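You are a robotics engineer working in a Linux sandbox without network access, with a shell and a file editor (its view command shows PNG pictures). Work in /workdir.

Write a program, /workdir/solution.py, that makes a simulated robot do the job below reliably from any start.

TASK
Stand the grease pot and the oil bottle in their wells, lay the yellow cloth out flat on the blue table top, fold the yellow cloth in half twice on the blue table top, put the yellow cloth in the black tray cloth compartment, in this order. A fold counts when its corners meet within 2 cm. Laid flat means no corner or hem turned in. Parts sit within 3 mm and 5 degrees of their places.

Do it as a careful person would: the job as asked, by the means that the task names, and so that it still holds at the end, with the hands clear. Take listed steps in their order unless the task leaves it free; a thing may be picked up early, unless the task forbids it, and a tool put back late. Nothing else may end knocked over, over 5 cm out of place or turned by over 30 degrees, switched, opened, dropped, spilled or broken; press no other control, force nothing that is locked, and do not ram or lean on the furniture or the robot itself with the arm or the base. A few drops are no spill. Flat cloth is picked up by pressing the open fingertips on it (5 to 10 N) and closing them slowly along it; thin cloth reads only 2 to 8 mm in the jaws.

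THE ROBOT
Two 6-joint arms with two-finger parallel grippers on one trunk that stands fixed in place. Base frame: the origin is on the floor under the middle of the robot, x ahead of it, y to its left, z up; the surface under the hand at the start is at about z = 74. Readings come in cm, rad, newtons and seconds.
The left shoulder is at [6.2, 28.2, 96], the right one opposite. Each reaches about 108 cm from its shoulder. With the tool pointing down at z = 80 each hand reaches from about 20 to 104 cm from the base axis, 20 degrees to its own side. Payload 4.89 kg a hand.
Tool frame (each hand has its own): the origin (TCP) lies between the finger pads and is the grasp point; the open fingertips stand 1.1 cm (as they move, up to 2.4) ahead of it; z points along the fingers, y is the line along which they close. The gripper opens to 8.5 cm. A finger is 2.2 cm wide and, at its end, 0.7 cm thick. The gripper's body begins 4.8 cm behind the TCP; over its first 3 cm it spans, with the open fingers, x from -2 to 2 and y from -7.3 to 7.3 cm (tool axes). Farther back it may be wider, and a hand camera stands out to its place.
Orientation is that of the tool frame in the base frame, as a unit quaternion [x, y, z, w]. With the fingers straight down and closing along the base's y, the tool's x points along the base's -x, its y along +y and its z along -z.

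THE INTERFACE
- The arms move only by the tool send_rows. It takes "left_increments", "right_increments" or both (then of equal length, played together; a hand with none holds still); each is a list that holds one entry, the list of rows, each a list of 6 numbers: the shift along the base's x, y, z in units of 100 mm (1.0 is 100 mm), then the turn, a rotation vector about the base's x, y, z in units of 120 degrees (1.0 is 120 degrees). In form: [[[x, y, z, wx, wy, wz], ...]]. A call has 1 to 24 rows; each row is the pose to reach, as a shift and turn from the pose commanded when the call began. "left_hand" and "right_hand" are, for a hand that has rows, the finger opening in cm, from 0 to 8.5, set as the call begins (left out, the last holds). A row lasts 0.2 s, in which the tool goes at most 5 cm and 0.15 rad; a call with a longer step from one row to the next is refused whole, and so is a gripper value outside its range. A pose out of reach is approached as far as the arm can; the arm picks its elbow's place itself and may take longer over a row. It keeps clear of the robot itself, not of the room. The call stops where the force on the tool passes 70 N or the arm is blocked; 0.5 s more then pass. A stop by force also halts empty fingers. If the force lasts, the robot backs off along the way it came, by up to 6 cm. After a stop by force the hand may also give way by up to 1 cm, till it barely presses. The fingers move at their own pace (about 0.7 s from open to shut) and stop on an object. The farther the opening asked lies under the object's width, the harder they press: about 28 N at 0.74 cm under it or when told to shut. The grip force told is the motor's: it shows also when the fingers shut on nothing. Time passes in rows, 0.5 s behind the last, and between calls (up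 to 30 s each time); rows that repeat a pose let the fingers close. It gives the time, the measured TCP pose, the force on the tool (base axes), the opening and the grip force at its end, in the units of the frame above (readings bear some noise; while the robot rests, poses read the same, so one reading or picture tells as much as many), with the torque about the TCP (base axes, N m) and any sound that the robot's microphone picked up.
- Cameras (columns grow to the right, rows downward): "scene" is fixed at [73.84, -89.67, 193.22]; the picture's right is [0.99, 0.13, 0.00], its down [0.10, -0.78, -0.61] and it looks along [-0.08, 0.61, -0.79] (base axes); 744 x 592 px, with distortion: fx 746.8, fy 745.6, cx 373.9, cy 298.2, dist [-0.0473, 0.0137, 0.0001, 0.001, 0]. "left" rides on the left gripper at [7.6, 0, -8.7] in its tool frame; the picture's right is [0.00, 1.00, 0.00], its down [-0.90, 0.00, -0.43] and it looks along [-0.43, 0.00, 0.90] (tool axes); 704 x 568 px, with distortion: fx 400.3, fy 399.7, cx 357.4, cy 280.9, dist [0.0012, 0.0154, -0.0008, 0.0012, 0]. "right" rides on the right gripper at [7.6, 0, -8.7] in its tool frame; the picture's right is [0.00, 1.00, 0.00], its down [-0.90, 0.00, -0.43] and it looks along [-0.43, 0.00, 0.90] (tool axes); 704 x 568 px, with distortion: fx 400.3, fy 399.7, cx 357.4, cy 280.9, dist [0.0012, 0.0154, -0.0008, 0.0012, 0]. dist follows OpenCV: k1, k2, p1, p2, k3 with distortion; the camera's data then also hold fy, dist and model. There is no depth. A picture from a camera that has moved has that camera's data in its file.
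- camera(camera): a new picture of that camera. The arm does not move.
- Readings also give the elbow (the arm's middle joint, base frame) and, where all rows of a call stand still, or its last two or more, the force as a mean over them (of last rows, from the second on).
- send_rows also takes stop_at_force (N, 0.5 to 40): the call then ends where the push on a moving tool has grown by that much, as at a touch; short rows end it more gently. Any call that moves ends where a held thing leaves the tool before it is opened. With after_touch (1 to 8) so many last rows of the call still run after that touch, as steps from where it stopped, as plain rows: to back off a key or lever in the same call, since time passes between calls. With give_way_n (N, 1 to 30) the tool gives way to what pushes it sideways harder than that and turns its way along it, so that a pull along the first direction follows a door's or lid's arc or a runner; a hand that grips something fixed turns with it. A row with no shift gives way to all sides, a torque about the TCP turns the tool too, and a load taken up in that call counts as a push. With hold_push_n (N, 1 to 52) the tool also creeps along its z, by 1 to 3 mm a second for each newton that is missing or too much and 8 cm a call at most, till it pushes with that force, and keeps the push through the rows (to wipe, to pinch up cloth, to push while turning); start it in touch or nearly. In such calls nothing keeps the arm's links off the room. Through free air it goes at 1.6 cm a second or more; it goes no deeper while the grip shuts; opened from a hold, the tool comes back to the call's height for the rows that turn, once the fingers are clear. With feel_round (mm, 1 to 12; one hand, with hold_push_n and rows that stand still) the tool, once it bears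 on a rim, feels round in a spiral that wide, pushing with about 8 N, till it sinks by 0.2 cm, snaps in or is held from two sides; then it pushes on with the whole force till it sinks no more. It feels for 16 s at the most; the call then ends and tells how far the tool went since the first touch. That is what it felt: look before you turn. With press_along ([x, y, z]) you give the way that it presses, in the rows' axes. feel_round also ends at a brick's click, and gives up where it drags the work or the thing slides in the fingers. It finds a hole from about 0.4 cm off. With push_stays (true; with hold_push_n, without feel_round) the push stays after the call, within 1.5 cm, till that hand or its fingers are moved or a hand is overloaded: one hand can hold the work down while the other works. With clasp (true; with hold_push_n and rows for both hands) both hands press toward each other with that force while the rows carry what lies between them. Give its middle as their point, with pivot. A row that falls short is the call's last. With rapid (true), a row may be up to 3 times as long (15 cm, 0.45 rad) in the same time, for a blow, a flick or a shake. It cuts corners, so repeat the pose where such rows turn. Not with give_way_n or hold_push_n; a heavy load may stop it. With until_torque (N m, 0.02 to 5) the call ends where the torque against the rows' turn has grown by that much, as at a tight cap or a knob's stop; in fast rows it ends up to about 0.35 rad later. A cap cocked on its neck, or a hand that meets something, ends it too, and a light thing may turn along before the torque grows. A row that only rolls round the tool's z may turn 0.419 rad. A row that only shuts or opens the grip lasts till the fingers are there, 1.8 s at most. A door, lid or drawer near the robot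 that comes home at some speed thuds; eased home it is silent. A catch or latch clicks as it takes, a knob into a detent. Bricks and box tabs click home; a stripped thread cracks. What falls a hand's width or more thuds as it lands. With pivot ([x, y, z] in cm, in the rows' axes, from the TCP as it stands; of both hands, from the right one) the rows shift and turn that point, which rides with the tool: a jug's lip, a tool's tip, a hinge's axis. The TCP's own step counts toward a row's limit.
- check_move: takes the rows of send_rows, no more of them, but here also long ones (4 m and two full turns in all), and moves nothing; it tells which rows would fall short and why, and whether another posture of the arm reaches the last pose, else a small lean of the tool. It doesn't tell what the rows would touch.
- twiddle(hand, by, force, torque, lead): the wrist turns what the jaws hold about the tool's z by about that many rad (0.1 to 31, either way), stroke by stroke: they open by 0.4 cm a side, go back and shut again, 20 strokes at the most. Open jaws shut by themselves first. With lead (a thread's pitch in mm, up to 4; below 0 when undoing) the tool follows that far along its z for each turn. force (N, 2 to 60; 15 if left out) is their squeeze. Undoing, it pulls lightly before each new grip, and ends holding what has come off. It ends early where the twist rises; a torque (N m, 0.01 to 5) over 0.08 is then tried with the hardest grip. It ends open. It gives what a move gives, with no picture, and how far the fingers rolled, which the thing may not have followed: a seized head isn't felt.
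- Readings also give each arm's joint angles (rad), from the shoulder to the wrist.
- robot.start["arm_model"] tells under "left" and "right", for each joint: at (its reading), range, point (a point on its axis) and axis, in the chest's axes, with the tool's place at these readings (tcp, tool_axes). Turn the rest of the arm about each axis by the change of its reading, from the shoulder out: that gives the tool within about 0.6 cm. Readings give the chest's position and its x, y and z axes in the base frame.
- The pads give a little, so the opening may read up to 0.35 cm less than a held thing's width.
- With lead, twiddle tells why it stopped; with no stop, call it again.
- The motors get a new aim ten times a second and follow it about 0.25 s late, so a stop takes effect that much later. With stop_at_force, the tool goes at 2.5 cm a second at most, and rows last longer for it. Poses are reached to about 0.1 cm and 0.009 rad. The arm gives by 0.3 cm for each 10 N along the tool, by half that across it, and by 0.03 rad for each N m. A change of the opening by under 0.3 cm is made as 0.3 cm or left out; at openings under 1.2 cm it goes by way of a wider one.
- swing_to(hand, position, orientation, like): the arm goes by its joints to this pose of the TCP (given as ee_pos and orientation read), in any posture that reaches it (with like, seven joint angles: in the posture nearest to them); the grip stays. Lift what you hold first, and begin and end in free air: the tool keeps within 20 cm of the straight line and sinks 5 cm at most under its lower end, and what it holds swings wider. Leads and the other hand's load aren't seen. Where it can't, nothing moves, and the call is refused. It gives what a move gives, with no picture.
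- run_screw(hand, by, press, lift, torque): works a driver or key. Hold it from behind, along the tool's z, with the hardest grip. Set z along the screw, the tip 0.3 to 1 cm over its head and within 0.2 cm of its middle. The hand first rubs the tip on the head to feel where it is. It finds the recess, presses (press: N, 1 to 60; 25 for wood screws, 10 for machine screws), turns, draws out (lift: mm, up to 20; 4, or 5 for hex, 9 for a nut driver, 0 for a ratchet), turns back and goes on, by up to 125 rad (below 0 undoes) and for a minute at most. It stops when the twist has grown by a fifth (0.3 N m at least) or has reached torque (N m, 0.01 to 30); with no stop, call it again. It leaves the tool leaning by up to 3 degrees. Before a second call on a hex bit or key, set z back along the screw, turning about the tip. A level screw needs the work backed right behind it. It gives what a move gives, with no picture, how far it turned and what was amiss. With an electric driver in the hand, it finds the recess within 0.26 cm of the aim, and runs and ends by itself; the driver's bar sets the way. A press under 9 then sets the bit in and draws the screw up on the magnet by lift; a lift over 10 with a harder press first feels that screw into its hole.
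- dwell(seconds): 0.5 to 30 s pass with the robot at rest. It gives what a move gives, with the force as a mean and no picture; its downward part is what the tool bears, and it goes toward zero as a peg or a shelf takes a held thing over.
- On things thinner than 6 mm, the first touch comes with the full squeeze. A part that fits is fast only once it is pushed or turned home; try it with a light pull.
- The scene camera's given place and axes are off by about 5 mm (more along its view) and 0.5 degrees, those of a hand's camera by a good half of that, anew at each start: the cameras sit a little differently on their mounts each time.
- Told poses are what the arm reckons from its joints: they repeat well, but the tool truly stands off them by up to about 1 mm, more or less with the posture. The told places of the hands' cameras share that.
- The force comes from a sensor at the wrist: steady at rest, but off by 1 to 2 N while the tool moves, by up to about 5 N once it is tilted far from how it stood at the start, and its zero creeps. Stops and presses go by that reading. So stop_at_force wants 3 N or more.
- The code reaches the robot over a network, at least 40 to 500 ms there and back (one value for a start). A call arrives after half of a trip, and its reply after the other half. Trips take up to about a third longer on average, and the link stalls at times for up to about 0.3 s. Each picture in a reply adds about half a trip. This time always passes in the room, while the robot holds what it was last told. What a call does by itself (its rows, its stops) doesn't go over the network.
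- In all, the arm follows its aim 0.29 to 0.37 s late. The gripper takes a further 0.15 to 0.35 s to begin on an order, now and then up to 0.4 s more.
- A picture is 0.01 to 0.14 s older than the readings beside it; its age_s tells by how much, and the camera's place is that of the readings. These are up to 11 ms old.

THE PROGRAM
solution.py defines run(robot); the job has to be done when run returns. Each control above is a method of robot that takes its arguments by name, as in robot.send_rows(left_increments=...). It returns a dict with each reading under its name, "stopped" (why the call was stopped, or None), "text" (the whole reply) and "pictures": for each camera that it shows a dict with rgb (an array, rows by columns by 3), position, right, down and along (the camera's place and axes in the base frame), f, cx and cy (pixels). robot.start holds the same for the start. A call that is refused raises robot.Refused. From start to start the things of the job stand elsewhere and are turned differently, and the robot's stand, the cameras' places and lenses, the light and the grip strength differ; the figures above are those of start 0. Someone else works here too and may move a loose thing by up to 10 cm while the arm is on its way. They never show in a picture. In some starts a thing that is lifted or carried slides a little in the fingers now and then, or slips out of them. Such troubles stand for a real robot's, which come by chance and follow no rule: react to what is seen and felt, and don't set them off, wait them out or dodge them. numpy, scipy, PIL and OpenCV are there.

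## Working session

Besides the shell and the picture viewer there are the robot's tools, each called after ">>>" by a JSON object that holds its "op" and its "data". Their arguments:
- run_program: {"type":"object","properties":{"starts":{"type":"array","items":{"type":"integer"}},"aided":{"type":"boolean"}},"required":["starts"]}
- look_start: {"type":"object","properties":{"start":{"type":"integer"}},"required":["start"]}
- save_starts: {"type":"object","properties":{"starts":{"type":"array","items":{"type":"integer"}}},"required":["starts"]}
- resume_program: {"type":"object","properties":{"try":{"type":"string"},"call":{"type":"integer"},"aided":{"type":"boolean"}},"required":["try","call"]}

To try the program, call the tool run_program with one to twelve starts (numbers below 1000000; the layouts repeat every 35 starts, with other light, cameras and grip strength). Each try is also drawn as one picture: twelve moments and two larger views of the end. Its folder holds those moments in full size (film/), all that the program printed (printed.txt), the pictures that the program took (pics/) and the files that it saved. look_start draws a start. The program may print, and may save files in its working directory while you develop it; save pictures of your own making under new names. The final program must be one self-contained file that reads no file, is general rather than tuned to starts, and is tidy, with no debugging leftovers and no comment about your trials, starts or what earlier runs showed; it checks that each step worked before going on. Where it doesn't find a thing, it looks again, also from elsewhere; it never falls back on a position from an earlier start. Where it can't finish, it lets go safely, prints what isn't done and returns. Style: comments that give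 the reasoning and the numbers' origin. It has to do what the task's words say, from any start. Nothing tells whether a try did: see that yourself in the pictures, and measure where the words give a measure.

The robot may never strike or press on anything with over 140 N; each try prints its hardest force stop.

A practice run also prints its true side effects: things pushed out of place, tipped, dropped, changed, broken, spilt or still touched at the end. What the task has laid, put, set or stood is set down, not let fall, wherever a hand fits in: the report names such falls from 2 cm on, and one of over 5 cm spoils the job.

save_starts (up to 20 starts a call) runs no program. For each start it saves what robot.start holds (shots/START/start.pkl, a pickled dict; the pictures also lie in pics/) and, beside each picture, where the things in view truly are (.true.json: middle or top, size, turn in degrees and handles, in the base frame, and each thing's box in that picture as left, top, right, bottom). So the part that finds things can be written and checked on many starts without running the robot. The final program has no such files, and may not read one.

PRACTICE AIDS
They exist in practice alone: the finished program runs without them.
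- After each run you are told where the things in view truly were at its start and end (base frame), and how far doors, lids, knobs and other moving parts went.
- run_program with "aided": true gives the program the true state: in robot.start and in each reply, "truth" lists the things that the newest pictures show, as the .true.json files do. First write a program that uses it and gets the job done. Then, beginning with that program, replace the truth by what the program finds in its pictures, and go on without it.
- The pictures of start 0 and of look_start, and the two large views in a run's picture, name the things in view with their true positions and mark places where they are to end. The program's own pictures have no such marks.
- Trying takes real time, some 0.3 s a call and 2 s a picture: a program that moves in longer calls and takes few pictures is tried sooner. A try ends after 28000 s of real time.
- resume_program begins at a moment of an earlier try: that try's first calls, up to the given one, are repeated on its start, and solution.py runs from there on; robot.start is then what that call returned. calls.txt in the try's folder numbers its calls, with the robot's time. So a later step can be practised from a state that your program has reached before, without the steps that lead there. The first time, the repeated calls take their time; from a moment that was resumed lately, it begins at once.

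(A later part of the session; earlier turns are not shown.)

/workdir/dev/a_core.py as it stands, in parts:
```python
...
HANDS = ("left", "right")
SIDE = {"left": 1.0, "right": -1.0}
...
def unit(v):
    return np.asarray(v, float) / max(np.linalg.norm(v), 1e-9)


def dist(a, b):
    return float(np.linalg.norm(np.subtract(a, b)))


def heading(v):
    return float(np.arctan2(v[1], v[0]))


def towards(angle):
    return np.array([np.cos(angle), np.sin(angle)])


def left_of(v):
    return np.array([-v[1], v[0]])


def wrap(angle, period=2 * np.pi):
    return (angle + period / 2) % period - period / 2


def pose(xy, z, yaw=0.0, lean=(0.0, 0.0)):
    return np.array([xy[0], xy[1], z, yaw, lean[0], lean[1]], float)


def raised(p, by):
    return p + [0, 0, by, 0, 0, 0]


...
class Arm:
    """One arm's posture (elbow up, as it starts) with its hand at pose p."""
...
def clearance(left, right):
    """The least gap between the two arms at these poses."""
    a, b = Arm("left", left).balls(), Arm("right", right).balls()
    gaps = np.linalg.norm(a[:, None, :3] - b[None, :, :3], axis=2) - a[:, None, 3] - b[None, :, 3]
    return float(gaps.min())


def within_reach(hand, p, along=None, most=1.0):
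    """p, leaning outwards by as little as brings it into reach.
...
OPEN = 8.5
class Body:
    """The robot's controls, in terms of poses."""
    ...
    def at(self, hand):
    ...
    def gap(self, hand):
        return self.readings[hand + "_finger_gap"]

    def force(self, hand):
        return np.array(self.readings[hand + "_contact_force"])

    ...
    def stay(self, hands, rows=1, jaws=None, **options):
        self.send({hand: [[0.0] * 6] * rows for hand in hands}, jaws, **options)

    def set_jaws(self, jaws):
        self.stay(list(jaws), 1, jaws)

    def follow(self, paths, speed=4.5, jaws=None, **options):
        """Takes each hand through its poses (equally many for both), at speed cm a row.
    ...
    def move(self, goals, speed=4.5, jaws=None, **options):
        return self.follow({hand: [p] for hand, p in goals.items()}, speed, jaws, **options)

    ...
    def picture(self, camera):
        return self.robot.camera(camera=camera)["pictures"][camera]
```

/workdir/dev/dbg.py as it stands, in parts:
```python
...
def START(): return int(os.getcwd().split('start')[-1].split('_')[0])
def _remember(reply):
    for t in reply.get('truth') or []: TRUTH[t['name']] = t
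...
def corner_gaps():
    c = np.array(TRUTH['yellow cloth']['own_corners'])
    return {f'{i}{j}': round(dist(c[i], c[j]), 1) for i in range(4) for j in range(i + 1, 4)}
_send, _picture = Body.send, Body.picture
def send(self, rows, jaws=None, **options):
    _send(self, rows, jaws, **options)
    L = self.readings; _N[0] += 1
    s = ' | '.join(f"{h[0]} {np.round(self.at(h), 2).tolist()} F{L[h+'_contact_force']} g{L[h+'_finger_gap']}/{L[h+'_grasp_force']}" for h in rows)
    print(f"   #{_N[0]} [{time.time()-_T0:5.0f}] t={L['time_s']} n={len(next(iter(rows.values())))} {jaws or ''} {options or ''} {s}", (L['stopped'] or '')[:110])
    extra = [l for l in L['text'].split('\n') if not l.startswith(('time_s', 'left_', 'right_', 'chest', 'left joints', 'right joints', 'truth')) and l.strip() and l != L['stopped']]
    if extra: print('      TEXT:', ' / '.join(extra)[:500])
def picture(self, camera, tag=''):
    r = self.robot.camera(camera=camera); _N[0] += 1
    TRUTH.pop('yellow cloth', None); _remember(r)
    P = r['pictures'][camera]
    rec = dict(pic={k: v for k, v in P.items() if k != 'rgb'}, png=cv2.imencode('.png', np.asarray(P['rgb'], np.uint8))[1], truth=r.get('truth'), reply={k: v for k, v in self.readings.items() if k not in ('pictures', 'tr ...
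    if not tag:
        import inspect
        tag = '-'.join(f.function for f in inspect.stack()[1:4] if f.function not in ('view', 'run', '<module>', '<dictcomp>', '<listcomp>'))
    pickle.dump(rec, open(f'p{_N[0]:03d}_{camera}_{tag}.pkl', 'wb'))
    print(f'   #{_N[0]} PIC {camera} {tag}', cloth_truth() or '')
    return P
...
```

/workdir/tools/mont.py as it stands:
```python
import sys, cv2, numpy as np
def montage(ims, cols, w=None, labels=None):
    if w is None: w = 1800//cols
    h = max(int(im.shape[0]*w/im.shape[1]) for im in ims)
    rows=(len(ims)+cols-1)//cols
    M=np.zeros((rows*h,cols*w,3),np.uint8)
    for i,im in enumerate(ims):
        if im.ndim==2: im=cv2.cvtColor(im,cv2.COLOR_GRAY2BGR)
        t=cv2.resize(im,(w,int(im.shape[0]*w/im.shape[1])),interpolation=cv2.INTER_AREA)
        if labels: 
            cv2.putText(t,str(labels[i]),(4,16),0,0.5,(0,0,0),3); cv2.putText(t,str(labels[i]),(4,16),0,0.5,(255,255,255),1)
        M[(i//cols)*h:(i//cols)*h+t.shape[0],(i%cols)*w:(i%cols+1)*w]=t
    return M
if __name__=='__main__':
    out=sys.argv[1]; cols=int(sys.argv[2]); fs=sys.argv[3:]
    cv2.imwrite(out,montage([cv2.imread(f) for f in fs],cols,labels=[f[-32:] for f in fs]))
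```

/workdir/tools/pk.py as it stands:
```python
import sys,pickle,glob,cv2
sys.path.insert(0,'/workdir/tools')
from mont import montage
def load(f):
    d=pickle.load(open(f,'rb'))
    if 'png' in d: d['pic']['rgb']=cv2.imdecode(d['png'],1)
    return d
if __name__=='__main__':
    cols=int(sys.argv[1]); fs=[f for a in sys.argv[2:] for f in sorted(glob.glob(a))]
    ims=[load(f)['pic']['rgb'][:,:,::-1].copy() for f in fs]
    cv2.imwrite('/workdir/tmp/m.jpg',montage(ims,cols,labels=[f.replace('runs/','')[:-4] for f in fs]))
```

View /workdir/tmp/m.jpg

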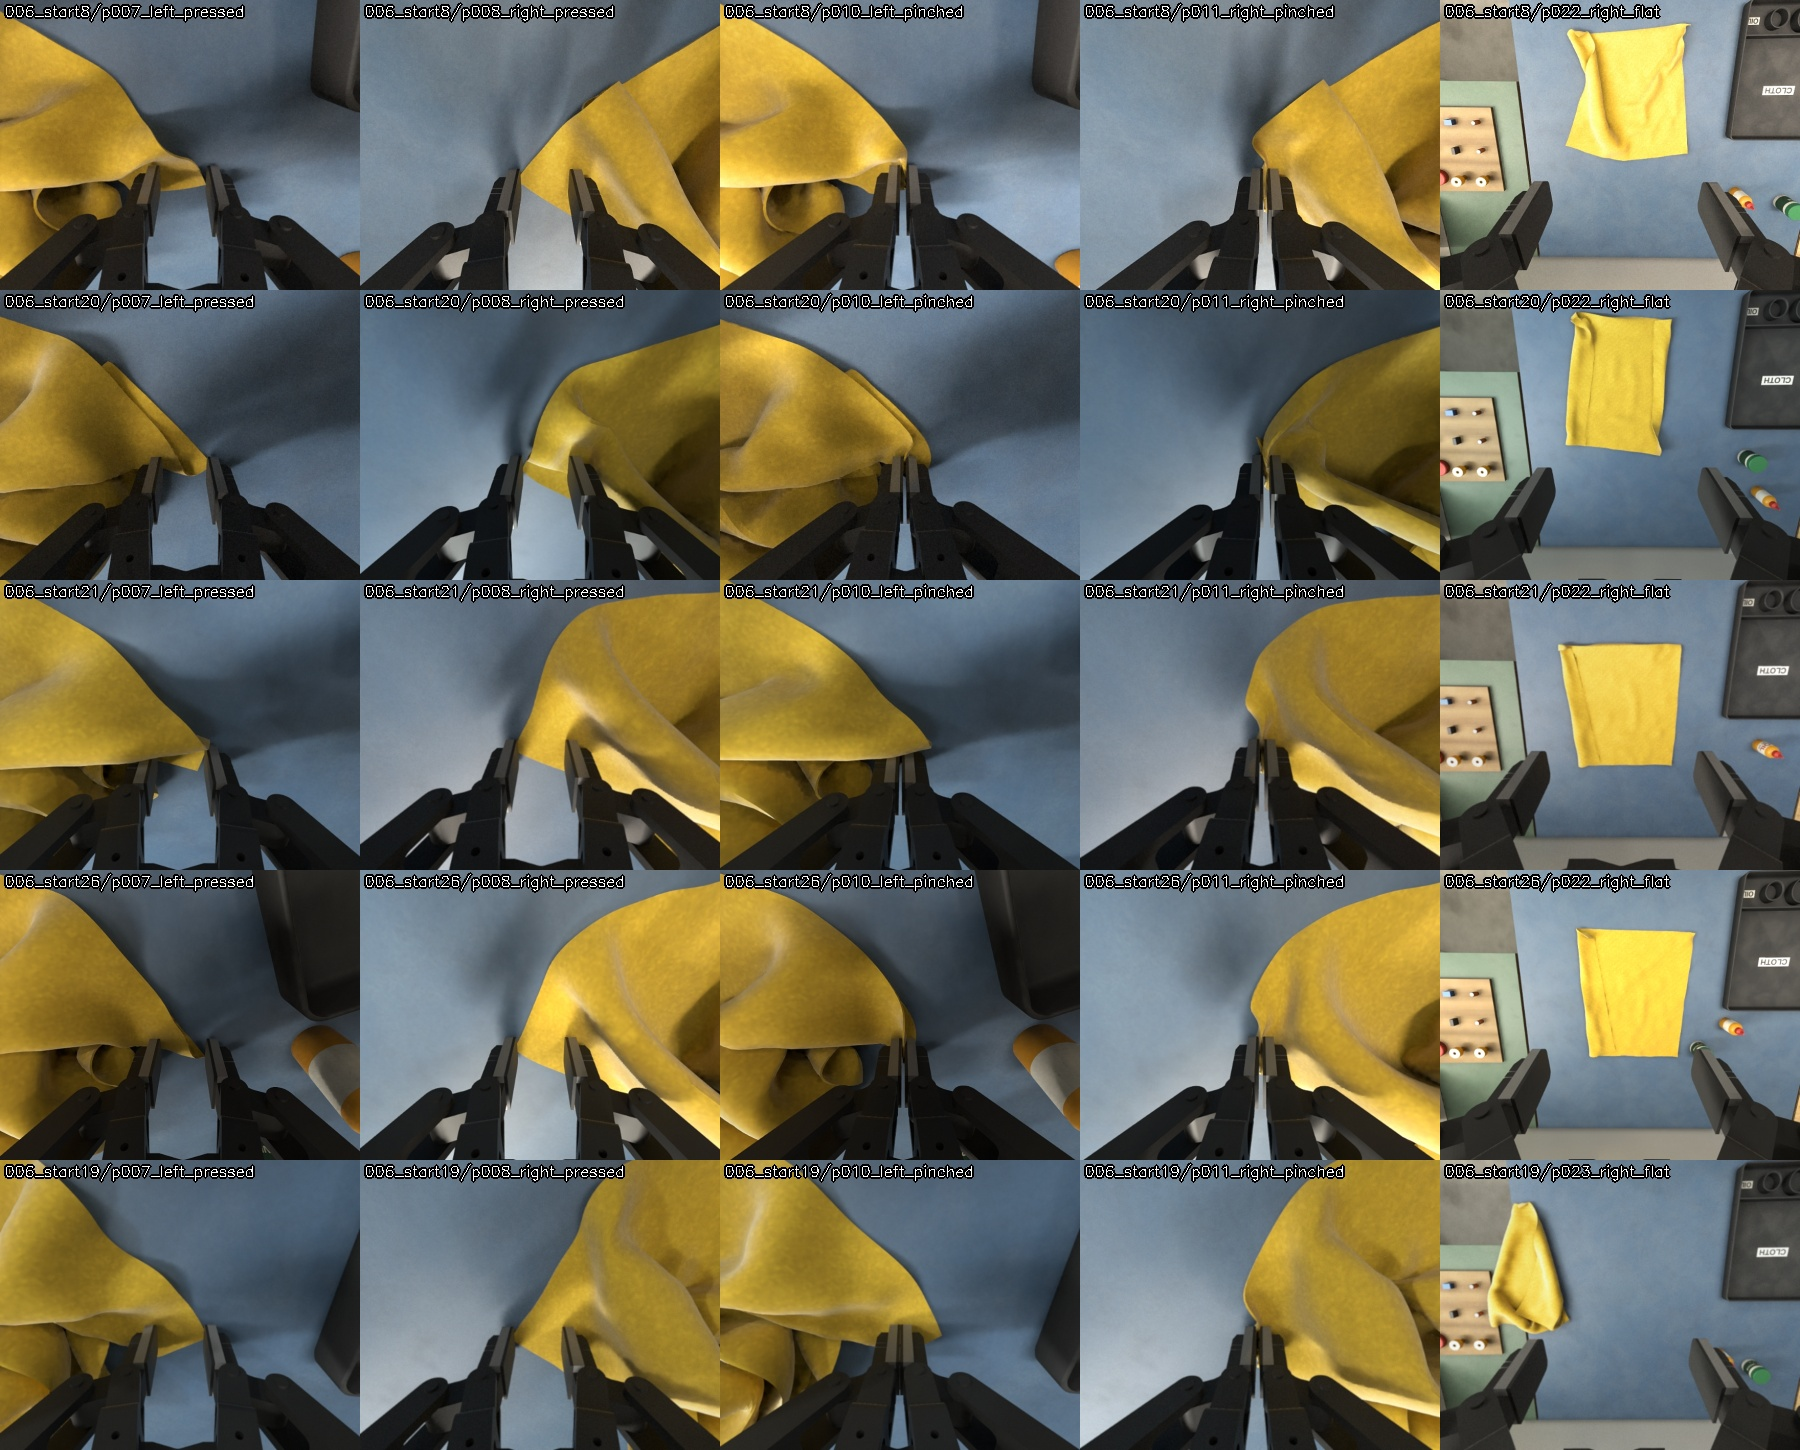

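```bash
cd /workdir; python3 - <<'E'
s=open('dev/dbg.py').read()
s=s.replace("_send, _picture =","_LOG = open('log.txt', 'w')\ndef log(*a): print(*a, file=_LOG, flush=True)\n_print = print\ndef print(*a, **k):\n    if 'file' not in k: _print(*a, file=_LOG, flush=True)\n    _print(*a, **k)\n_send, _picture =")
s=s.replace('''    print(f"   #{_N[0]} [''','''    log(f"   #{_N[0]} [''').replace("if extra: print(","if extra: log(").replace("    print(f'   #{_N[0]} PIC","    log(f'   #{_N[0]} PIC")
open('dev/dbg.py','w').write(s)
E
cat > dev/x_common.py <<'E'
Z = 74.0
PARK = {'left': pose((35, 42), 105, 0.3), 'right': pose((35, -42), 105, -0.3)}
X = np.array([1.0, 0])
def own():
    return np.array(TRUTH['yellow cloth']['own_corners'])
def look(b, h, xy, tag, z=108, multi=True):
    o = 'left' if h == 'right' else 'right'
    offs = [(0, 0), (0, -12), (0, 12), (-12, 0)] if multi else [(0, 0)]
    for k, (dx, dy) in enumerate(offs):
        b.move({h: within_reach(h, pose((xy[0] + 2 + dx, xy[1] + dy), z, 0, (-0.2 - dx / 60, 0))), o: PARK[o]}, jaws={h: OPEN})
        b.picture(h, tag + str(k))
def pinch(b, G, gap=3.0, push=6, pics=False, mode=0):
    b.move({h: raised(p, 12) for h, p in G.items()}, jaws={h: gap for h in G})
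    for h in G: b.picture(h, 'hover')
    b.move({h: raised(p, 1.0) for h, p in G.items()})
    b.move({h: raised(p, -1) for h, p in G.items()}, speed=0.5, stop_at_force=4)
    if len(G) > 1: b.stay(list(G), 2, hold_push_n=push)
    if mode == 0:
        b.stay(list(G), 3, {h: 0 for h in G}, hold_push_n=push)
    elif mode == 1:
        b.stay(list(G), 3, {h: 1.3 for h in G}, hold_push_n=push)
        b.stay(list(G), 1, {h: 0 for h in G})
    else:
        b.stay(list(G), 1, {h: 0 for h in G})
    print('  pinch', mode, [(b.gap(h), b.readings[h + '_grasp_force'], b.force(h)[2]) for h in G], b.readings['time_s'])
    if pics:
        for h in G: b.picture(h, 'pinched')
def closing(v, prefer):
    "yaw at which the jaws close along v, nearest to prefer"
    return prefer + wrap(heading(v) - np.pi / 2 - prefer, np.pi)
def spread(b, P, C, bulk, W, x_end, mode=0, drag=38, lean=0.3):
    "P: two points, C: their inward directions"
    best = None
    for order in ((0, 1), (1, 0)):
        e = unit(P[order[0]] - P[order[1]]); th = wrap(np.pi / 2 - heading(e))
        n = left_of(e) * np.sign(left_of(e) @ (bulk - P[0]))
        for flips in itertools.product((-1, 0, 1), repeat=2):
            G = {}; Y = {}; cost = abs(th); ok = True
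            for h, k, f in zip(HANDS, order, flips):
                y0 = closing(C[k], 0) + f * np.pi
                G[h] = within_reach(h, pose(P[k], Z, y0), along=towards(y0), most=0.5)
                Y[h] = y0 + wrap(heading(n) - heading(C[k])) + th
                a = Arm(h, G[h]); a2 = Arm(h, pose((x_end, W + SIDE[h] * 14), Z, Y[h]))
                ok &= a.fits and abs(Y[h] - a2.bearing) < 2.8
                cost += 0.3 * abs(y0 - a.bearing) + 0.5 * abs(Y[h] + SIDE[h] * 1.57) + 3 * np.linalg.norm(G[h][4:])
            if ok and clearance(G['left'], G['right']) > 1.5 and (best is None or cost < best[0]): best = cost, G, Y, th
    cost, G, Y, th = best
    pinch(b, G, mode=mode)
    L, R = b.at('left'), b.at('right')
    d = dist(L[:2], R[:2]); mid = (L[:2] + R[:2]) / 2
    def both(x, z, w, lean=0.0):
        return {h: within_reach(h, pose((x, W + SIDE[h] * w / 2), z, Y[h], (lean, 0)), along=X) for h in HANDS}
    xs = x_end + drag
    path = {h: [] for h in HANDS}
    for t in np.linspace(0, 1, 9)[1:]:
        s = np.clip((t - 0.25) / 0.75, 0, 1)
        m = mid + s * (np.array([xs - 8, W]) - mid); e = towards(np.pi / 2 - th * (1 - s))
        for h in HANDS:
            path[h].append(within_reach(h, pose(m + SIDE[h] * e * (d - 2 * min(1, 4 * t)) / 2, Z + 36 * min(1, t * 1.6), G[h][3] + s * (Y[h] - G[h][3]))))
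    b.follow(path, speed=3)
    b.move(both(xs - 8, Z + 36, 44), speed=0.5, stop_at_force=4)
    w = dist(b.at('left')[:2], b.at('right')[:2]); print('  TAUT', round(w, 1), round(d, 1), [b.gap(h) for h in HANDS])
    b.picture('scene', 'taut')
    w -= 0.8
    b.move(both(xs, Z + 33, w), speed=2)
    Q = [both(xs - 5, Z + 27, w, 0.1), both(x_end + 6, Z + 4, w, lean), both(x_end, Z + 1.0, w, lean)]
    b.follow({h: [p[h] for p in Q] for h in HANDS}, speed=2.5)
    b.set_jaws({h: 3.5 for h in HANDS})
    b.follow({h: [b.at(h) + [-3, 0, 3, 0, 0, 0], b.at(h) + [-3, 0, 15, 0, 0, 0]] for h in HANDS})
    return w
def table():
    return np.array(TRUTH['black tray']['centre'][:2]) + [16, -23.5] if 'black tray' in TRUTH else np.array(TRUTH['blue table top']['top'][:2])
E
cat > dev/e4.py <<'E'
def run(robot):
    b = Body(robot); _remember(robot.start)
    tab = table(); W = tab[1] - 12; x_end = max(tab[0] - 34.5 + 10, 44)
    m = np.array(TRUTH['yellow cloth']['centre'][:2])
    look(b, 'right', m, 'heap')
    last = None
    for it in range(4):
        c = own(); m = np.array(TRUTH['yellow cloth']['centre'][:2])
        print(it, f'#{_N[0]}', TRUTH['yellow cloth']['lies_open'], corner_gaps())
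        if TRUTH['yellow cloth']['lies_open'] > 0.97: break
        pairs = sorted((-dist(c[i, :2], c[(i + 1) % 4, :2]) + abs(c[i, 2] + c[(i + 1) % 4, 2] - 148.2), i, (i + 1) % 4) for i in range(4) if {i, (i + 1) % 4} != last)
        _, i, j = pairs[0]
        if it == 0:
            i, j = 3, (2 if c[2, 1] < tab[1] + 8.5 and dist(c[2], c[3]) > 20 else 0)
        last = {i, j}
        if dist(c[i], c[j]) > 27:
            e = unit(c[j, :2] - c[i, :2]); n = left_of(e) * np.sign(left_of(e) @ (m - c[i, :2]))
            P = [c[i, :2] + 1.5 * e + 1.2 * n, c[j, :2] - 1.5 * e + 1.2 * n]; C = [n, n]
        else:
            C = [unit(m - c[k, :2]) for k in (i, j)]; P = [c[k, :2] + 1.8 * u for k, u in zip((i, j), C)]
            if dist(*P) < 16: P[1] = P[1] + unit(P[1] - P[0]) * 3 + C[1]
        print('  pair', i, j)
        spread(b, P, C, m, W, x_end, mode=(START() + it) % 3)
        look(b, 'right', (x_end + 15, W), f'laid{it}_')
    print(f'#{_N[0]}', TRUTH['yellow cloth']['lies_open'], corner_gaps())
E
cat dev/a_core.py dev/dbg.py dev/x_common.py dev/e4.py > solution.py
```

```text
(no output)
```

>>> {"op": "run_program", "data": {"starts": [8,19,20,12,17,33], "aided": true}}

```text
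start 8: the program ran to its end; ended at 130 s after 76 calls; force stops 0; side effects: none; picture: runs/007_start8/film.png
truly, at the start (base frame, cm): grease pot middle [80.8, 28.7, 76.7], turned -154.0 degrees; oil bottle middle [78.1, 16.1, 78.2], turned 113.0 degrees; yellow cloth middle [65.0, -6.3, 76.1], its own corners [[70.3, -15.7, 75.8], [66.1, -4.8, 74.1], [67.4, 5.9, 74.5], [52.6, -9.9, 74.1]], 25% lying open; blue table top top [64.8, -1.3, 74.0], turned 90.0 degrees; black tray cloth compartment top [52.0, 22.2, 74.4], turned 90.0 degrees; brown carton right bottom flap middle [38.3, 75.0, 74.5], turned to -0.0 degrees (shut 90.0, open 0.0); brown carton back bottom flap middle [37.9, 78.0, 75.1], turned to 0.0 degrees (shut 90.0, open 0.0); red tape gun middle [50.2, 54.4, 76.9], turned 10.0 degrees; brown carton back wall middle [46.8, 78.0, 75.1], turned to 178.0 degrees (shut 90.0, open 0.0); brown carton back top flap middle [55.7, 78.0, 75.1], turned to 0.0 degrees (shut 90.0, open 0.0); order label middle [69.3, 72.0, 81.5], turned -90.0 degrees; brown carton front bottom flap middle [37.9, 94.0, 74.2], turned to 0.0 degrees (shut 90.0, open 0.0); brown carton left bottom flap middle [38.3, 97.0, 74.8], turned to 0.0 degrees (shut 90.0, open 0.0); copper choke middle [66.5, -48.5, 75.8], turned -90.0 degrees; copper choke middle [59.5, -48.5, 75.8], turned -90.0 degrees; thumb nut middle [74.0, -48.5, 76.3], turned -90.0 degrees
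truly, at the end (base frame, cm): grease pot middle [80.8, 28.7, 76.7], turned -154.0 degrees; oil bottle middle [78.1, 16.1, 78.2], turned 113.0 degrees; yellow cloth middle [57.3, -12.6, 74.2], its own corners [[42.3, -28.1, 75.3], [41.7, 1.9, 74.1], [72.5, 3.1, 75.0], [72.6, -27.3, 75.0]], 98% lying open; blue table top top [64.8, -1.3, 74.0], turned 90.0 degrees; black tray cloth compartment top [52.0, 22.2, 74.4], turned 90.0 degrees; red tape gun middle [50.2, 54.4, 76.9], turned 10.0 degrees; black tray middle [48.8, 22.2, 75.5], turned -90.0 degrees
truly, parts that move: brown carton right bottom flap turns from 90 (shut) to 0 (open) degrees: -0 at the start, -0 to -0 on the way, -0 at the end; brown carton back bottom flap turns from 90 (shut) to 0 (open) degrees: 0 at the start, 0 to 0 on the way, 0 at the end; brown carton back wall turns from 90 (shut) to 0 (open) degrees: 178 at the start, 178 to 178 on the way, 178 at the end; brown carton back top flap turns from 90 (shut) to 0 (open) degrees: 0 at the start, 0 to 0 on the way, 0 at the end; brown carton front bottom flap turns from 90 (shut) to 0 (open) degrees: 0 at the start, 0 to 0 on the way, 0 at the end; brown carton left bottom flap turns from 90 (shut) to 0 (open) degrees: 0 at the start, 0 to 0 on the way, 0 at the end
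0 #8 0.25 {'01': 11.8, '02': 21.8, '03': 18.7, '12': 10.8, '13': 14.4, '23': 21.7}
  pair 3 2
  pinch 2 [(0.24, 12.4, np.float64(7.4)), (0.19, 42.8, np.float64(7.3))] 21.0
  TAUT 28.3 18.4 [0.19, 0.19]
1 #30 0.96 {'01': 30.9, '02': 42.9, '03': 29.9, '12': 30.0, '13': 40.7, '23': 27.5}
  pair 3 0
  pinch 0 [(0.24, 11.4, np.float64(5.9)), (0.19, 42.7, np.float64(6.3))] 62.3
  TAUT 27.8 26.8 [0.24, 0.19]
2 #52 0.92 {'01': 30.9, '02': 44.0, '03': 29.3, '12': 30.6, '13': 38.2, '23': 25.9}
  pair 0 1
  pinch 1 [(0.19, 43.0, np.float64(4.3)), (0.19, 42.7, np.float64(46.2))] 104.5
  TAUT 28.4 28.0 [0.19, 0.19]
3 #76 0.98 {'01': 30.0, '02': 43.4, '03': 30.3, '12': 30.8, '13': 42.5, '23': 30.4}
#76 0.98 {'01': 30.0, '02': 43.4, '03': 30.3, '12': 30.8, '13': 42.5, '23': 30.4}

start 19: the program crashed; ended at 58 s after 33 calls; force stops 0; side effects: none; picture: runs/007_start19/film.png
truly, at the start (base frame, cm): grease pot middle [82.0, 26.2, 76.7], turned -81.0 degrees; oil bottle middle [78.2, 17.5, 78.2], turned 96.0 degrees; yellow cloth middle [61.5, -2.6, 76.2], its own corners [[69.1, -6.9, 74.6], [62.3, -1.1, 74.1], [61.3, 9.5, 74.1], [55.5, -13.4, 74.1]], 27% lying open; blue table top top [64.8, 3.7, 74.0], turned 90.0 degrees; black tray cloth compartment top [52.0, 27.2, 74.4], turned 90.0 degrees; black tray middle [48.8, 27.2, 75.5], turned -90.0 degrees; copper choke middle [59.5, -43.5, 75.8], turned -90.0 degrees; red tape gun middle [50.2, 59.4, 76.9], turned 10.0 degrees; copper choke middle [66.5, -43.5, 75.8], turned -90.0 degrees; thumb nut middle [74.0, -43.5, 76.3], turned -90.0 degrees; brush clip middle [59.5, -49.7, 75.5], turned -90.0 degrees; motor brush middle [66.5, -49.7, 75.7], turned -90.0 degrees
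truly, at the end (base frame, cm): grease pot middle [82.0, 26.2, 76.7], turned -81.0 degrees; oil bottle middle [78.2, 17.5, 78.2], turned 96.0 degrees; yellow cloth middle [63.5, -29.7, 75.3], its own corners [[66.7, -35.2, 74.1], [72.8, -21.2, 74.1], [72.7, -25.3, 75.2], [43.2, -29.2, 74.1]], 44% lying open; blue table top top [64.8, 3.7, 74.0], turned 90.0 degrees; black tray cloth compartment top [52.0, 27.2, 74.4], turned 90.0 degrees; black tray middle [48.8, 27.2, 75.5], turned -90.0 degrees; red tape gun middle [50.2, 59.4, 76.9], turned 10.0 degrees
0 #8 0.27 {'01': 9.0, '02': 18.2, '03': 15.1, '12': 10.6, '13': 14.1, '23': 23.6}
  pair 3 2
  pinch 1 [(0.17, 1.4, np.float64(6.1)), (0.23, 8.5, np.float64(6.6))] 26.9
  TAUT 44.0 19.9 [0.0, 0.23]
1 #33 0.44 {'01': 15.3, '02': 11.6, '03': 24.3, '12': 4.2, '13': 30.7, '23': 29.8}
  pair 3 0
Traceback (most recent call last):
  File "solution.py", line 372, in run
    spread(b, P, C, m, W, x_end, mode=(START() + it) % 3)
    ~~~~~~^^^^^^^^^^^^^^^^^^^^^^^^^^^^^^^^^^^^^^^^^^^^^^^
  File "solution.py", line 324, in spread
    cost, G, Y, th = best
    ^^^^^^^^^^^^^^
TypeError: cannot unpack non-iterable NoneType object

start 20: the program ran to its end; ended at 94 s after 52 calls; force stops 0; side effects: none; picture: runs/007_start20/film.png
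truly, at the start (base frame, cm): grease pot middle [76.1, 13.0, 76.7], turned 158.0 degrees; oil bottle middle [86.0, 17.4, 78.2], turned 160.0 degrees; yellow cloth middle [64.3, -14.9, 76.2], its own corners [[71.2, -22.5, 75.0], [64.5, -13.0, 74.1], [67.7, -4.9, 74.1], [54.3, -22.8, 74.1]], 24% lying open; blue table top top [69.8, -6.3, 74.0], turned 90.0 degrees; black tray cloth compartment top [57.0, 17.2, 74.4], turned 90.0 degrees; red tape gun middle [55.2, 49.4, 76.9], turned 10.0 degrees; copper choke middle [64.5, -53.5, 75.8], turned -90.0 degrees; copper choke middle [71.5, -53.5, 75.8], turned -90.0 degrees; black tray middle [53.8, 17.2, 75.5], turned -90.0 degrees; thumb nut middle [79.0, -53.5, 76.3], turned -90.0 degrees; order label middle [74.3, 67.0, 81.5], turned -90.0 degrees; brush clip middle [64.5, -59.7, 75.5], turned -90.0 degrees; motor brush middle [71.5, -59.7, 75.7], turned -90.0 degrees; thumb nut middle [79.0, -59.5, 76.3], turned -90.0 degrees
truly, at the end (base frame, cm): grease pot middle [76.1, 13.0, 76.7], turned 158.0 degrees; oil bottle middle [86.0, 17.4, 78.2], turned 160.0 degrees; yellow cloth middle [58.7, -18.5, 74.1], its own corners [[74.4, -34.5, 74.1], [42.8, -33.8, 74.1], [44.2, -2.8, 75.3], [74.2, -3.1, 74.4]], 98% lying open; blue table top top [69.8, -6.3, 74.0], turned 90.0 degrees; black tray cloth compartment top [57.0, 17.2, 74.4], turned 90.0 degrees; red tape gun middle [55.2, 49.4, 76.9], turned 10.0 degrees; black tray middle [53.8, 17.2, 75.5], turned -90.0 degrees
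0 #8 0.24 {'01': 11.7, '02': 18.0, '03': 16.9, '12': 8.7, '13': 14.1, '23': 22.4}
  pair 3 2
  pinch 2 [(0.17, 25.9, np.float64(3.3)), (0.36, 9.3, np.float64(8.9))] 21.7
  TAUT 24.6 18.8 [0.17, 0.28]
1 #30 0.94 {'01': 31.1, '02': 44.6, '03': 27.7, '12': 31.2, '13': 35.3, '23': 24.4}
  pair 1 2
  pinch 0 [(0.28, 6.4, np.float64(7.7)), (0.2, 25.6, np.float64(5.5))] 64.1
  TAUT 29.3 28.2 [0.28, 0.2]
2 #52 0.98 {'01': 31.6, '02': 43.8, '03': 31.4, '12': 31.1, '13': 43.9, '23': 30.0}
#52 0.98 {'01': 31.6, '02': 43.8, '03': 31.4, '12': 31.1, '13': 43.9, '23': 30.0}

start 12: the program crashed; ended at 57 s after 31 calls; force stops 0; side effects: none; picture: runs/007_start12/film.png
truly, at the start (base frame, cm): grease pot middle [90.8, 20.4, 76.7], turned 110.0 degrees; oil bottle middle [85.9, 14.0, 78.2], turned 37.0 degrees; yellow cloth middle [67.2, -6.3, 76.2], its own corners [[75.8, -10.5, 74.6], [67.9, -4.8, 74.1], [66.8, 4.8, 74.1], [61.2, -16.2, 74.1]], 26% lying open; blue table top top [69.8, -6.3, 74.0], turned 90.0 degrees; black tray cloth compartment top [57.0, 17.2, 74.4], turned 90.0 degrees; black tray middle [53.8, 17.2, 75.5], turned -90.0 degrees; red tape gun middle [55.2, 49.4, 76.9], turned 10.0 degrees; copper choke middle [64.5, -53.5, 75.8], turned -90.0 degrees; copper choke middle [71.5, -53.5, 75.8], turned -90.0 degrees; thumb nut middle [79.0, -53.5, 76.3], turned -90.0 degrees; brush clip middle [64.5, -59.7, 75.5], turned -90.0 degrees; motor brush middle [71.5, -59.7, 75.7], turned -90.0 degrees; thumb nut middle [79.0, -59.5, 76.3], turned -90.0 degrees; motor parts board middle [72.0, -63.0, 75.3], turned -90.0 degrees; motor brush middle [71.5, -65.5, 75.7], turned -90.0 degrees; motor bearing middle [64.5, -66.0, 75.3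], turned -90.0 degrees
truly, at the end (base frame, cm): grease pot middle [90.8, 20.4, 76.7], turned 110.0 degrees; oil bottle middle [85.9, 14.0, 78.2], turned 37.0 degrees; yellow cloth middle [62.5, -40.4, 75.1], its own corners [[71.3, -32.6, 74.3], [72.4, -38.0, 74.1], [66.3, -43.5, 74.1], [47.7, -38.2, 74.5]], 47% lying open; blue table top top [69.8, -6.3, 74.0], turned 90.0 degrees; black tray cloth compartment top [57.0, 17.2, 74.4], turned 90.0 degrees; black tray middle [53.8, 17.2, 75.5], turned -90.0 degrees
0 #8 0.26 {'01': 9.8, '02': 17.8, '03': 15.7, '12': 9.7, '13': 13.2, '23': 21.7}
  pair 3 0
  pinch 0 [(0.0, 18.0, np.float64(5.7)), (0.37, 3.2, np.float64(6.9))] 23.7
  TAUT 44.0 15.4 [0.0, 0.22]
1 #31 0.47 {'01': 5.5, '02': 12.0, '03': 24.3, '12': 8.2, '13': 24.7, '23': 19.3}
  pair 2 3
Traceback (most recent call last):
  File "solution.py", line 372, in run
    spread(b, P, C, m, W, x_end, mode=(START() + it) % 3)
    ~~~~~~^^^^^^^^^^^^^^^^^^^^^^^^^^^^^^^^^^^^^^^^^^^^^^^
  File "solution.py", line 324, in spread
    cost, G, Y, th = best
    ^^^^^^^^^^^^^^
TypeError: cannot unpack non-iterable NoneType object

start 17: the program ran to its end; ended at 180 s after 99 calls; force stops 0; side effects: none; picture: runs/007_start17/film.png
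truly, at the start (base frame, cm): grease pot middle [71.9, 20.7, 76.7], turned -3.0 degrees; oil bottle middle [82.5, 21.0, 78.2], turned 127.0 degrees; yellow cloth middle [60.5, 1.9, 76.2], its own corners [[70.2, -0.4, 74.2], [60.4, 3.5, 74.1], [57.5, 10.7, 78.9], [60.5, -10.6, 74.2]], 27% lying open; blue table top top [64.8, -1.3, 74.0], turned 90.0 degrees; black tray cloth compartment top [52.0, 22.2, 74.4], turned 90.0 degrees; red tape gun middle [50.2, 54.4, 76.9], turned 10.0 degrees; black tray middle [48.8, 22.2, 75.5], turned -90.0 degrees; order label middle [69.3, 72.0, 81.5], turned -90.0 degrees; copper choke middle [59.5, -48.5, 75.8], turned -90.0 degrees; label feeder middle [71.9, 72.0, 77.7], turned -90.0 degrees
truly, at the end (base frame, cm): grease pot middle [71.9, 20.7, 76.7], turned -3.0 degrees; oil bottle middle [82.5, 21.0, 78.2], turned 127.0 degrees; yellow cloth middle [57.4, -13.3, 74.2], its own corners [[43.4, 2.4, 75.2], [43.3, -29.1, 75.3], [73.0, -28.9, 74.1], [72.4, 2.3, 74.3]], 97% lying open; blue table top top [64.8, -1.3, 74.0], turned 90.0 degrees; black tray cloth compartment top [52.0, 22.2, 74.4], turned 90.0 degrees; red tape gun middle [50.2, 54.4, 76.9], turned 10.0 degrees; black tray middle [48.8, 22.2, 75.5], turned -90.0 degrees
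0 #8 0.27 {'01': 10.5, '02': 17.5, '03': 14.1, '12': 9.1, '13': 14.1, '23': 22.0}
  pair 3 0
  pinch 2 [(0.21, 40.4, np.float64(3.6)), (0.37, 10.6, np.float64(8.3))] 23.4
  TAUT 24.9 14.4 [0.21, 0.28]
1 #30 0.52 {'01': 17.8, '02': 30.8, '03': 23.2, '12': 15.8, '13': 24.1, '23': 24.4}
  pair 2 3
  pinch 0 [(0.0, 0.7, np.float64(6.3)), (0.23, 4.6, np.float64(5.1))] 66.6
  TAUT 44.0 21.9 [0.0, 0.12]
2 #53 0.35 {'01': 7.1, '02': 7.2, '03': 26.4, '12': 5.1, '13': 22.6, '23': 27.4}
  pair 3 0
  pinch 1 [(0.76, 32.1, np.float64(5.3)), (0.32, 6.9, np.float64(6.6))] 114.4
  TAUT 21.9 22.9 [0.32, 0.16]
3 #77 0.89 {'01': 31.5, '02': 42.2, '03': 26.9, '12': 31.1, '13': 38.6, '23': 25.4}
  pair 0 1
  pinch 2 [(0.21, 41.4, np.float64(6.4)), (0.23, 40.8, np.float64(6.3))] 153.2
  TAUT 29.4 28.5 [0.21, 0.23]
#99 0.97 {'01': 31.5, '02': 43.1, '03': 29.0, '12': 29.7, '13': 42.8, '23': 31.2}

start 33: the program crashed; ended at 59 s after 30 calls; force stops 0; side effects: none; picture: runs/007_start33/film.png
truly, at the start (base frame, cm): grease pot middle [92.5, 10.7, 76.7], turned -43.0 degrees; oil bottle middle [92.2, 21.5, 78.2], turned 82.0 degrees; yellow cloth middle [67.7, 2.1, 76.1], its own corners [[76.9, 1.8, 74.2], [66.9, 3.4, 74.1], [64.4, 12.5, 74.1], [66.8, -10.4, 74.1]], 26% lying open; blue table top top [79.8, 3.7, 74.0], turned 90.0 degrees; black tray cloth compartment top [67.0, 27.2, 74.4], turned 90.0 degrees; red tape gun middle [65.2, 59.4, 76.9], turned 10.0 degrees; black tray middle [63.8, 27.2, 75.5], turned -90.0 degrees; copper choke middle [74.5, -43.5, 75.8], turned -90.0 degrees; copper choke middle [81.5, -43.5, 75.8], turned -90.0 degrees; brush clip middle [74.5, -49.7, 75.5], turned -90.0 degrees
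truly, at the end (base frame, cm): grease pot middle [92.5, 10.7, 76.7], turned -43.0 degrees; oil bottle middle [92.2, 21.5, 78.2], turned 82.0 degrees; yellow cloth middle [63.7, -5.1, 74.8], its own corners [[57.5, 4.4, 75.7], [72.5, 2.5, 79.4], [81.8, -14.0, 74.1], [56.8, -20.4, 75.8]], 56% lying open; blue table top top [79.8, 3.7, 74.0], turned 90.0 degrees; black tray cloth compartment top [67.0, 27.2, 74.4], turned 90.0 degrees
0 #8 0.26 {'01': 10.1, '02': 16.5, '03': 15.8, '12': 9.4, '13': 13.8, '23': 23.0}
  pair 3 0
  pinch 0 [(0.2, 30.7, np.float64(6.5)), (0.28, 4.0, np.float64(6.2))] 25.4
  TAUT 24.6 15.6 [0.2, 0.28]
1 #30 0.56 {'01': 15.6, '02': 30.5, '03': 24.8, '12': 19.7, '13': 28.0, '23': 25.9}
  pair 2 3
Traceback (most recent call last):
  File "solution.py", line 372, in run
    spread(b, P, C, m, W, x_end, mode=(START() + it) % 3)
    ~~~~~~^^^^^^^^^^^^^^^^^^^^^^^^^^^^^^^^^^^^^^^^^^^^^^^
  File "solution.py", line 324, in spread
    cost, G, Y, th = best
    ^^^^^^^^^^^^^^
TypeError: cannot unpack non-iterable NoneType object
```

```bash
cd /workdir; python3 tools/pk.py 4 'runs/007_start8/p*laid?_0*' 'runs/007_start20/p*laid?_0*' 'runs/007_start17/p*laid?_0*' 'runs/007_start'{19,12,33}'/p*laid?_0*'
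```

```text
(no output)
```

View /workdir/tmp/m.jpg

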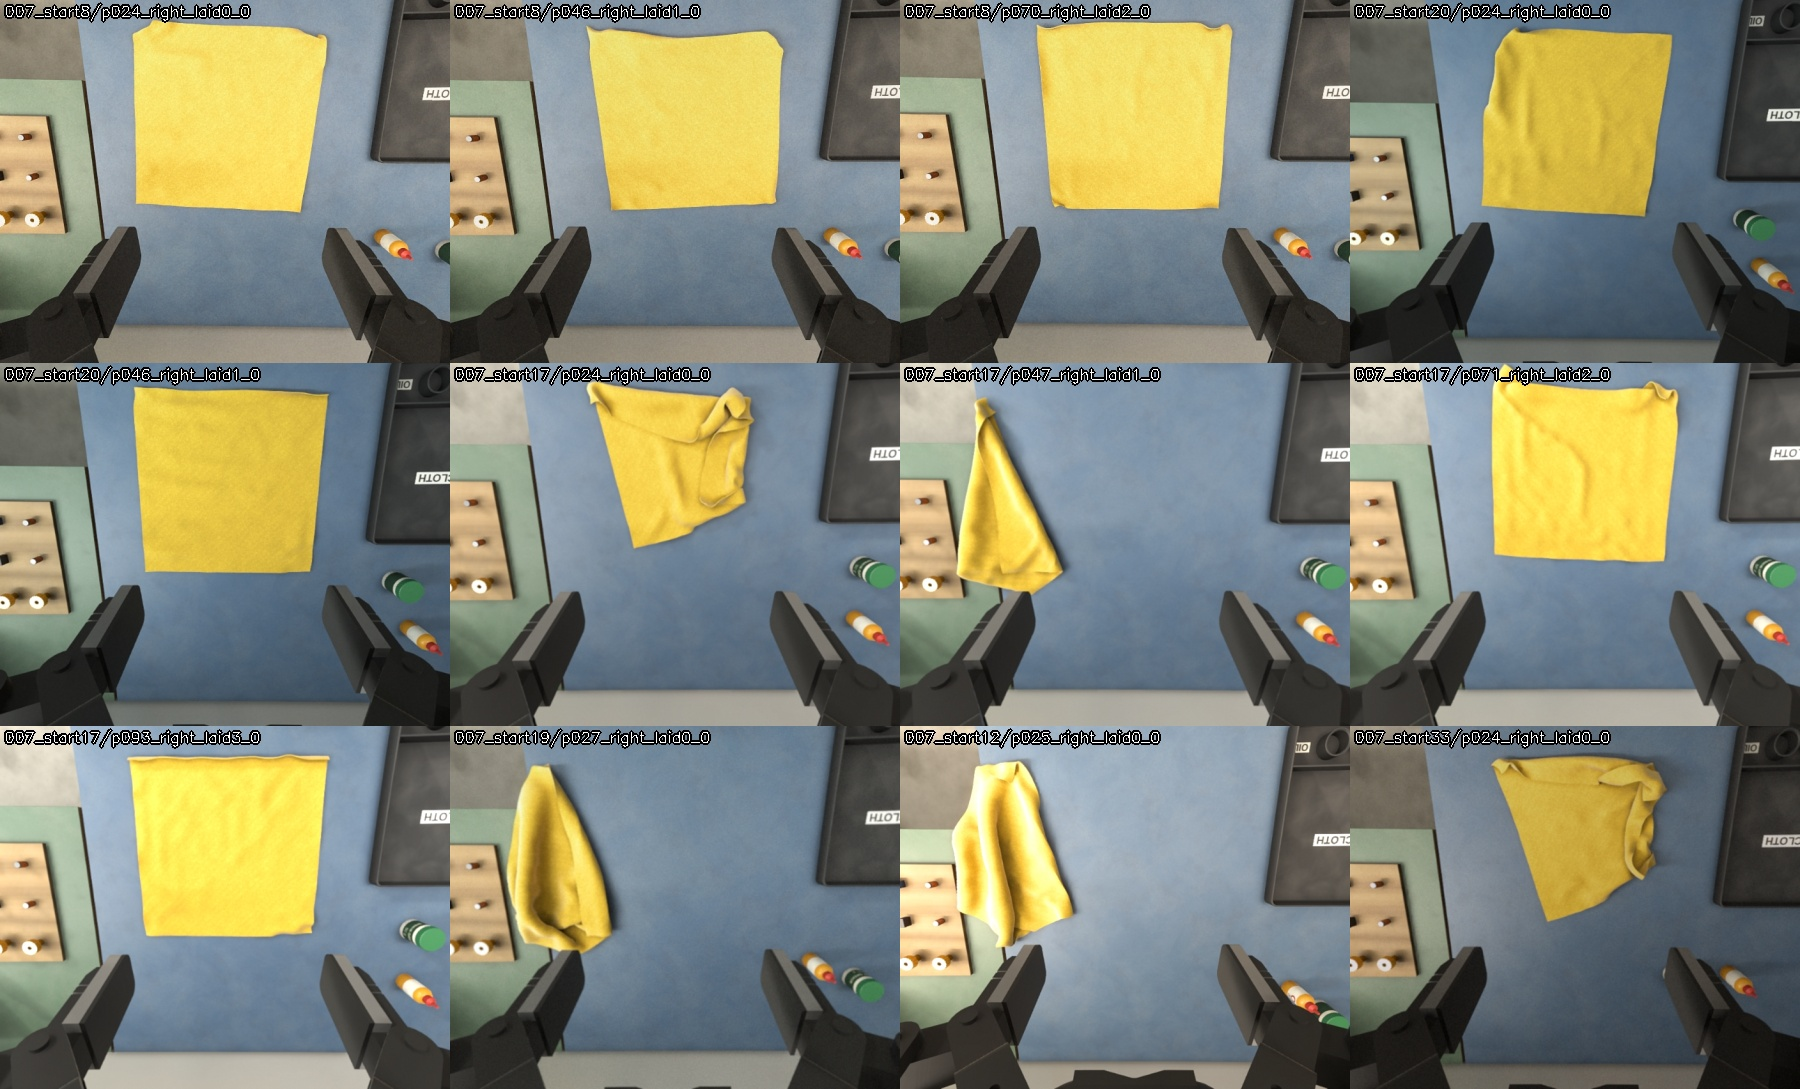

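```bash
cd /workdir; python3 tools/pk.py 4 'runs/007_start8/p*hover*' 'runs/007_start20/p03*hover*' 'runs/007_start17/p0[78]*hover*' 'runs/007_start17/p*laid3_3*' 'runs/007_start8/p*laid2_3*'; grep -h "PIC right laid._0" runs/007_start{8,20,17}/log.txt; sed -n 14,30p runs/007_start17/log.txt | cut -c1-250
```

```text
   #24 PIC right laid0_0 ([[71.9, -31.2, 74.2], [73.0, -0.3, 75.3], [43.0, 0.5, 74.1], [42.3, -27.0, 74.1]], 0.96, 75.6)
   #46 PIC right laid1_0 ([[41.9, -28.1, 74.5], [72.7, -25.9, 75.2], [71.2, 4.7, 74.4], [45.6, 1.0, 74.1]], 0.92, 75.5)
   #70 PIC right laid2_0 ([[42.3, -28.1, 75.3], [41.7, 1.9, 74.1], [72.5, 3.1, 75.0], [72.6, -27.3, 75.0]], 0.98, 75.5)
   #24 PIC right laid0_0 ([[73.8, -37.2, 74.2], [75.5, -6.2, 75.2], [44.4, -3.7, 74.1], [47.7, -27.9, 74.1]], 0.94, 75.8)
   #46 PIC right laid1_0 ([[74.4, -34.5, 74.1], [42.8, -33.8, 74.1], [44.2, -2.8, 75.3], [74.2, -3.1, 74.4]], 0.98, 75.4)
   #24 PIC right laid0_0 ([[42.8, -3.9, 74.8], [59.6, -8.8, 78.0], [68.0, -21.6, 74.2], [44.2, -27.1, 75.1]], 0.52, 78.8)
   #47 PIC right laid1_0 ([[71.0, -29.5, 74.1], [67.8, -35.8, 74.1], [72.5, -36.3, 76.1], [45.2, -35.1, 74.1]], 0.35, 78.7)
   #71 PIC right laid2_0 ([[70.8, 2.5, 74.1], [69.3, -29.0, 74.1], [38.5, -24.6, 74.3], [44.1, 0.1, 76.4]], 0.89, 76.4)
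   #93 PIC right laid3_0 ([[43.4, 2.4, 75.2], [43.3, -29.1, 75.3], [73.0, -28.9, 74.1], [72.4, 2.3, 74.3]], 0.97, 75.4)
   #12 [   22] t=15.1 n=3   l [69.56, 2.54, 75.04, -1.81, 0.0, 0.0] F[0.5, -0.2, 1.4] g3.04/0.0 | r [60.51, -8.85, 75.0, 0.0, 0.0, 0.0] F[0.0, 0.0, 0.2] g2.97/0.1 
   #13 [   27] t=16.5 n=5  {'stop_at_force': 4} l [69.54, 2.43, 74.32, -1.81, -0.0, 0.0] F[0.4, 0.5, 2.9] g3.04/0.5 | r [60.5, -8.84, 74.18, -0.0, 0.0, 0.0] F[-0.3, -0.3, 0.1] g2.97/0.0 stopped in row 4 (left hand): the force on the tool changed by a
   #14 [   29] t=17.6 n=2  {'hold_push_n': 6} l [69.54, 2.44, 74.3, -1.81, 0.0, 0.0] F[0.2, 0.7, 4.2] g3.04/0.3 | r [60.53, -8.81, 74.1, 0.0, 0.0, 0.0] F[-1.9, -0.9, 6.6] g2.97/0.2 
   #15 [   49] t=23.4 n=1 {'left': 0, 'right': 0}  l [69.52, 2.47, 74.25, -1.81, -0.0, -0.01] F[0.1, -0.1, 3.6] g0.21/40.4 | r [60.51, -8.75, 74.16, 0.0, 0.01, 0.0] F[-1.4, 1.7, 8.3] g0.37/10.6 
  pinch 2 [(0.21, 40.4, np.float64(3.6)), (0.37, 10.6, np.float64(8.3))] 23.4
   #16 [   67] t=27.9 n=19   l [73.95, -7.12, 109.84, -1.57, 0.13, -0.09] F[-0.5, 0.5, -0.1] g0.21/40.8 | r [73.93, -19.59, 109.64, 1.57, 0.01, -0.01] F[-0.1, 0.2, -0.5] g0.28/5.4 
   #17 [   78] t=31.6 n=17  {'stop_at_force': 4} l [73.97, -0.9, 109.91, -1.57, 0.08, -0.05] F[0.0, -2.7, 0.4] g0.21/41.0 | r [73.95, -25.78, 109.78, 1.57, -0.0, -0.0] F[-0.2, 2.1, -0.1] g0.28/5.7 stopped in row 15 (left hand): the force on the tool 
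  TAUT 24.9 14.4 [0.21, 0.28]
   #18 PIC scene taut ([[74.0, -2.1, 111.7], [78.1, -5.8, 92.3], [72.0, -20.5, 85.2], [74.7, -26.3, 109.0]], 0.15, 112.0)
   #19 [   87] t=33.5 n=5   l [81.99, -1.27, 107.02, -1.57, 0.24, 0.0] F[0.1, -1.0, -0.2] g0.21/40.5 | r [82.08, -25.34, 107.01, 1.57, 0.0, -0.0] F[-0.3, 0.9, -0.7] g0.28/5.9 
   #20 [  108] t=38.4 n=21   l [44.01, -1.2, 74.95, -1.58, 0.3, -0.01] F[0.4, -1.7, 0.4] g0.21/40.8 | r [43.91, -25.31, 75.0, 1.57, 0.3, 0.01] F[-1.0, 0.6, -0.2] g0.28/5.8 
   #21 [  113] t=39.9 n=1 {'left': 3.5, 'right': 3.5}  l [44.05, -1.2, 74.97, -1.58, 0.3, -0.0] F[0.0, 0.1, 0.4] g3.52/0.0 | r [43.96, -25.4, 75.01, 1.57, 0.3, 0.01] F[-0.7, -0.5, -0.1] g3.47/0.1 
   #22 [  117] t=41.5 n=4   l [41.05, -1.19, 90.0, -1.58, 0.3, -0.0] F[-0.6, 0.4, -0.5] g3.52/0.0 | r [40.96, -25.39, 89.99, 1.57, 0.3, 0.01] F[-1.0, -0.7, -0.4] g3.47/0.2 
   #23 [  121] t=45.4 n=15 {'right': 8.5}  r [61.0, -13.33, 107.97, -0.0, -0.2, -0.0] F[-0.2, 0.2, 0.3] g8.51/0.1 | l [34.99, 41.98, 104.95, 0.3, -0.0, -0.0] F[0.1, -0.1, 0.1] g3.52/0.1 
   #24 PIC right laid0_0 ([[42.8, -3.9, 74.8], [59.6, -8.8, 78.0], [68.0, -21.6, 74.2], [44.2, -27.1, 75.1]], 0.52, 78.8)
   #25 [  124] t=47.1 n=3 {'right': 8.5}  r [60.99, -25.32, 108.03, 0.0, -0.2, -0.0] F[0.5, 0.2, 0.1] g8.51/0.0 | l [35.03, 42.0, 105.03, 0.3, 0.0, 0.0] F[-0.2, 0.2, 0.1] g3.52/0.0 
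   #26 PIC right laid0_1 ([[42.8, -3.9, 74.8], [59.6, -8.8, 78.0], [68.0, -21.6, 74.2], [44.2, -27.1, 75.1]], 0.52, 78.8)
```

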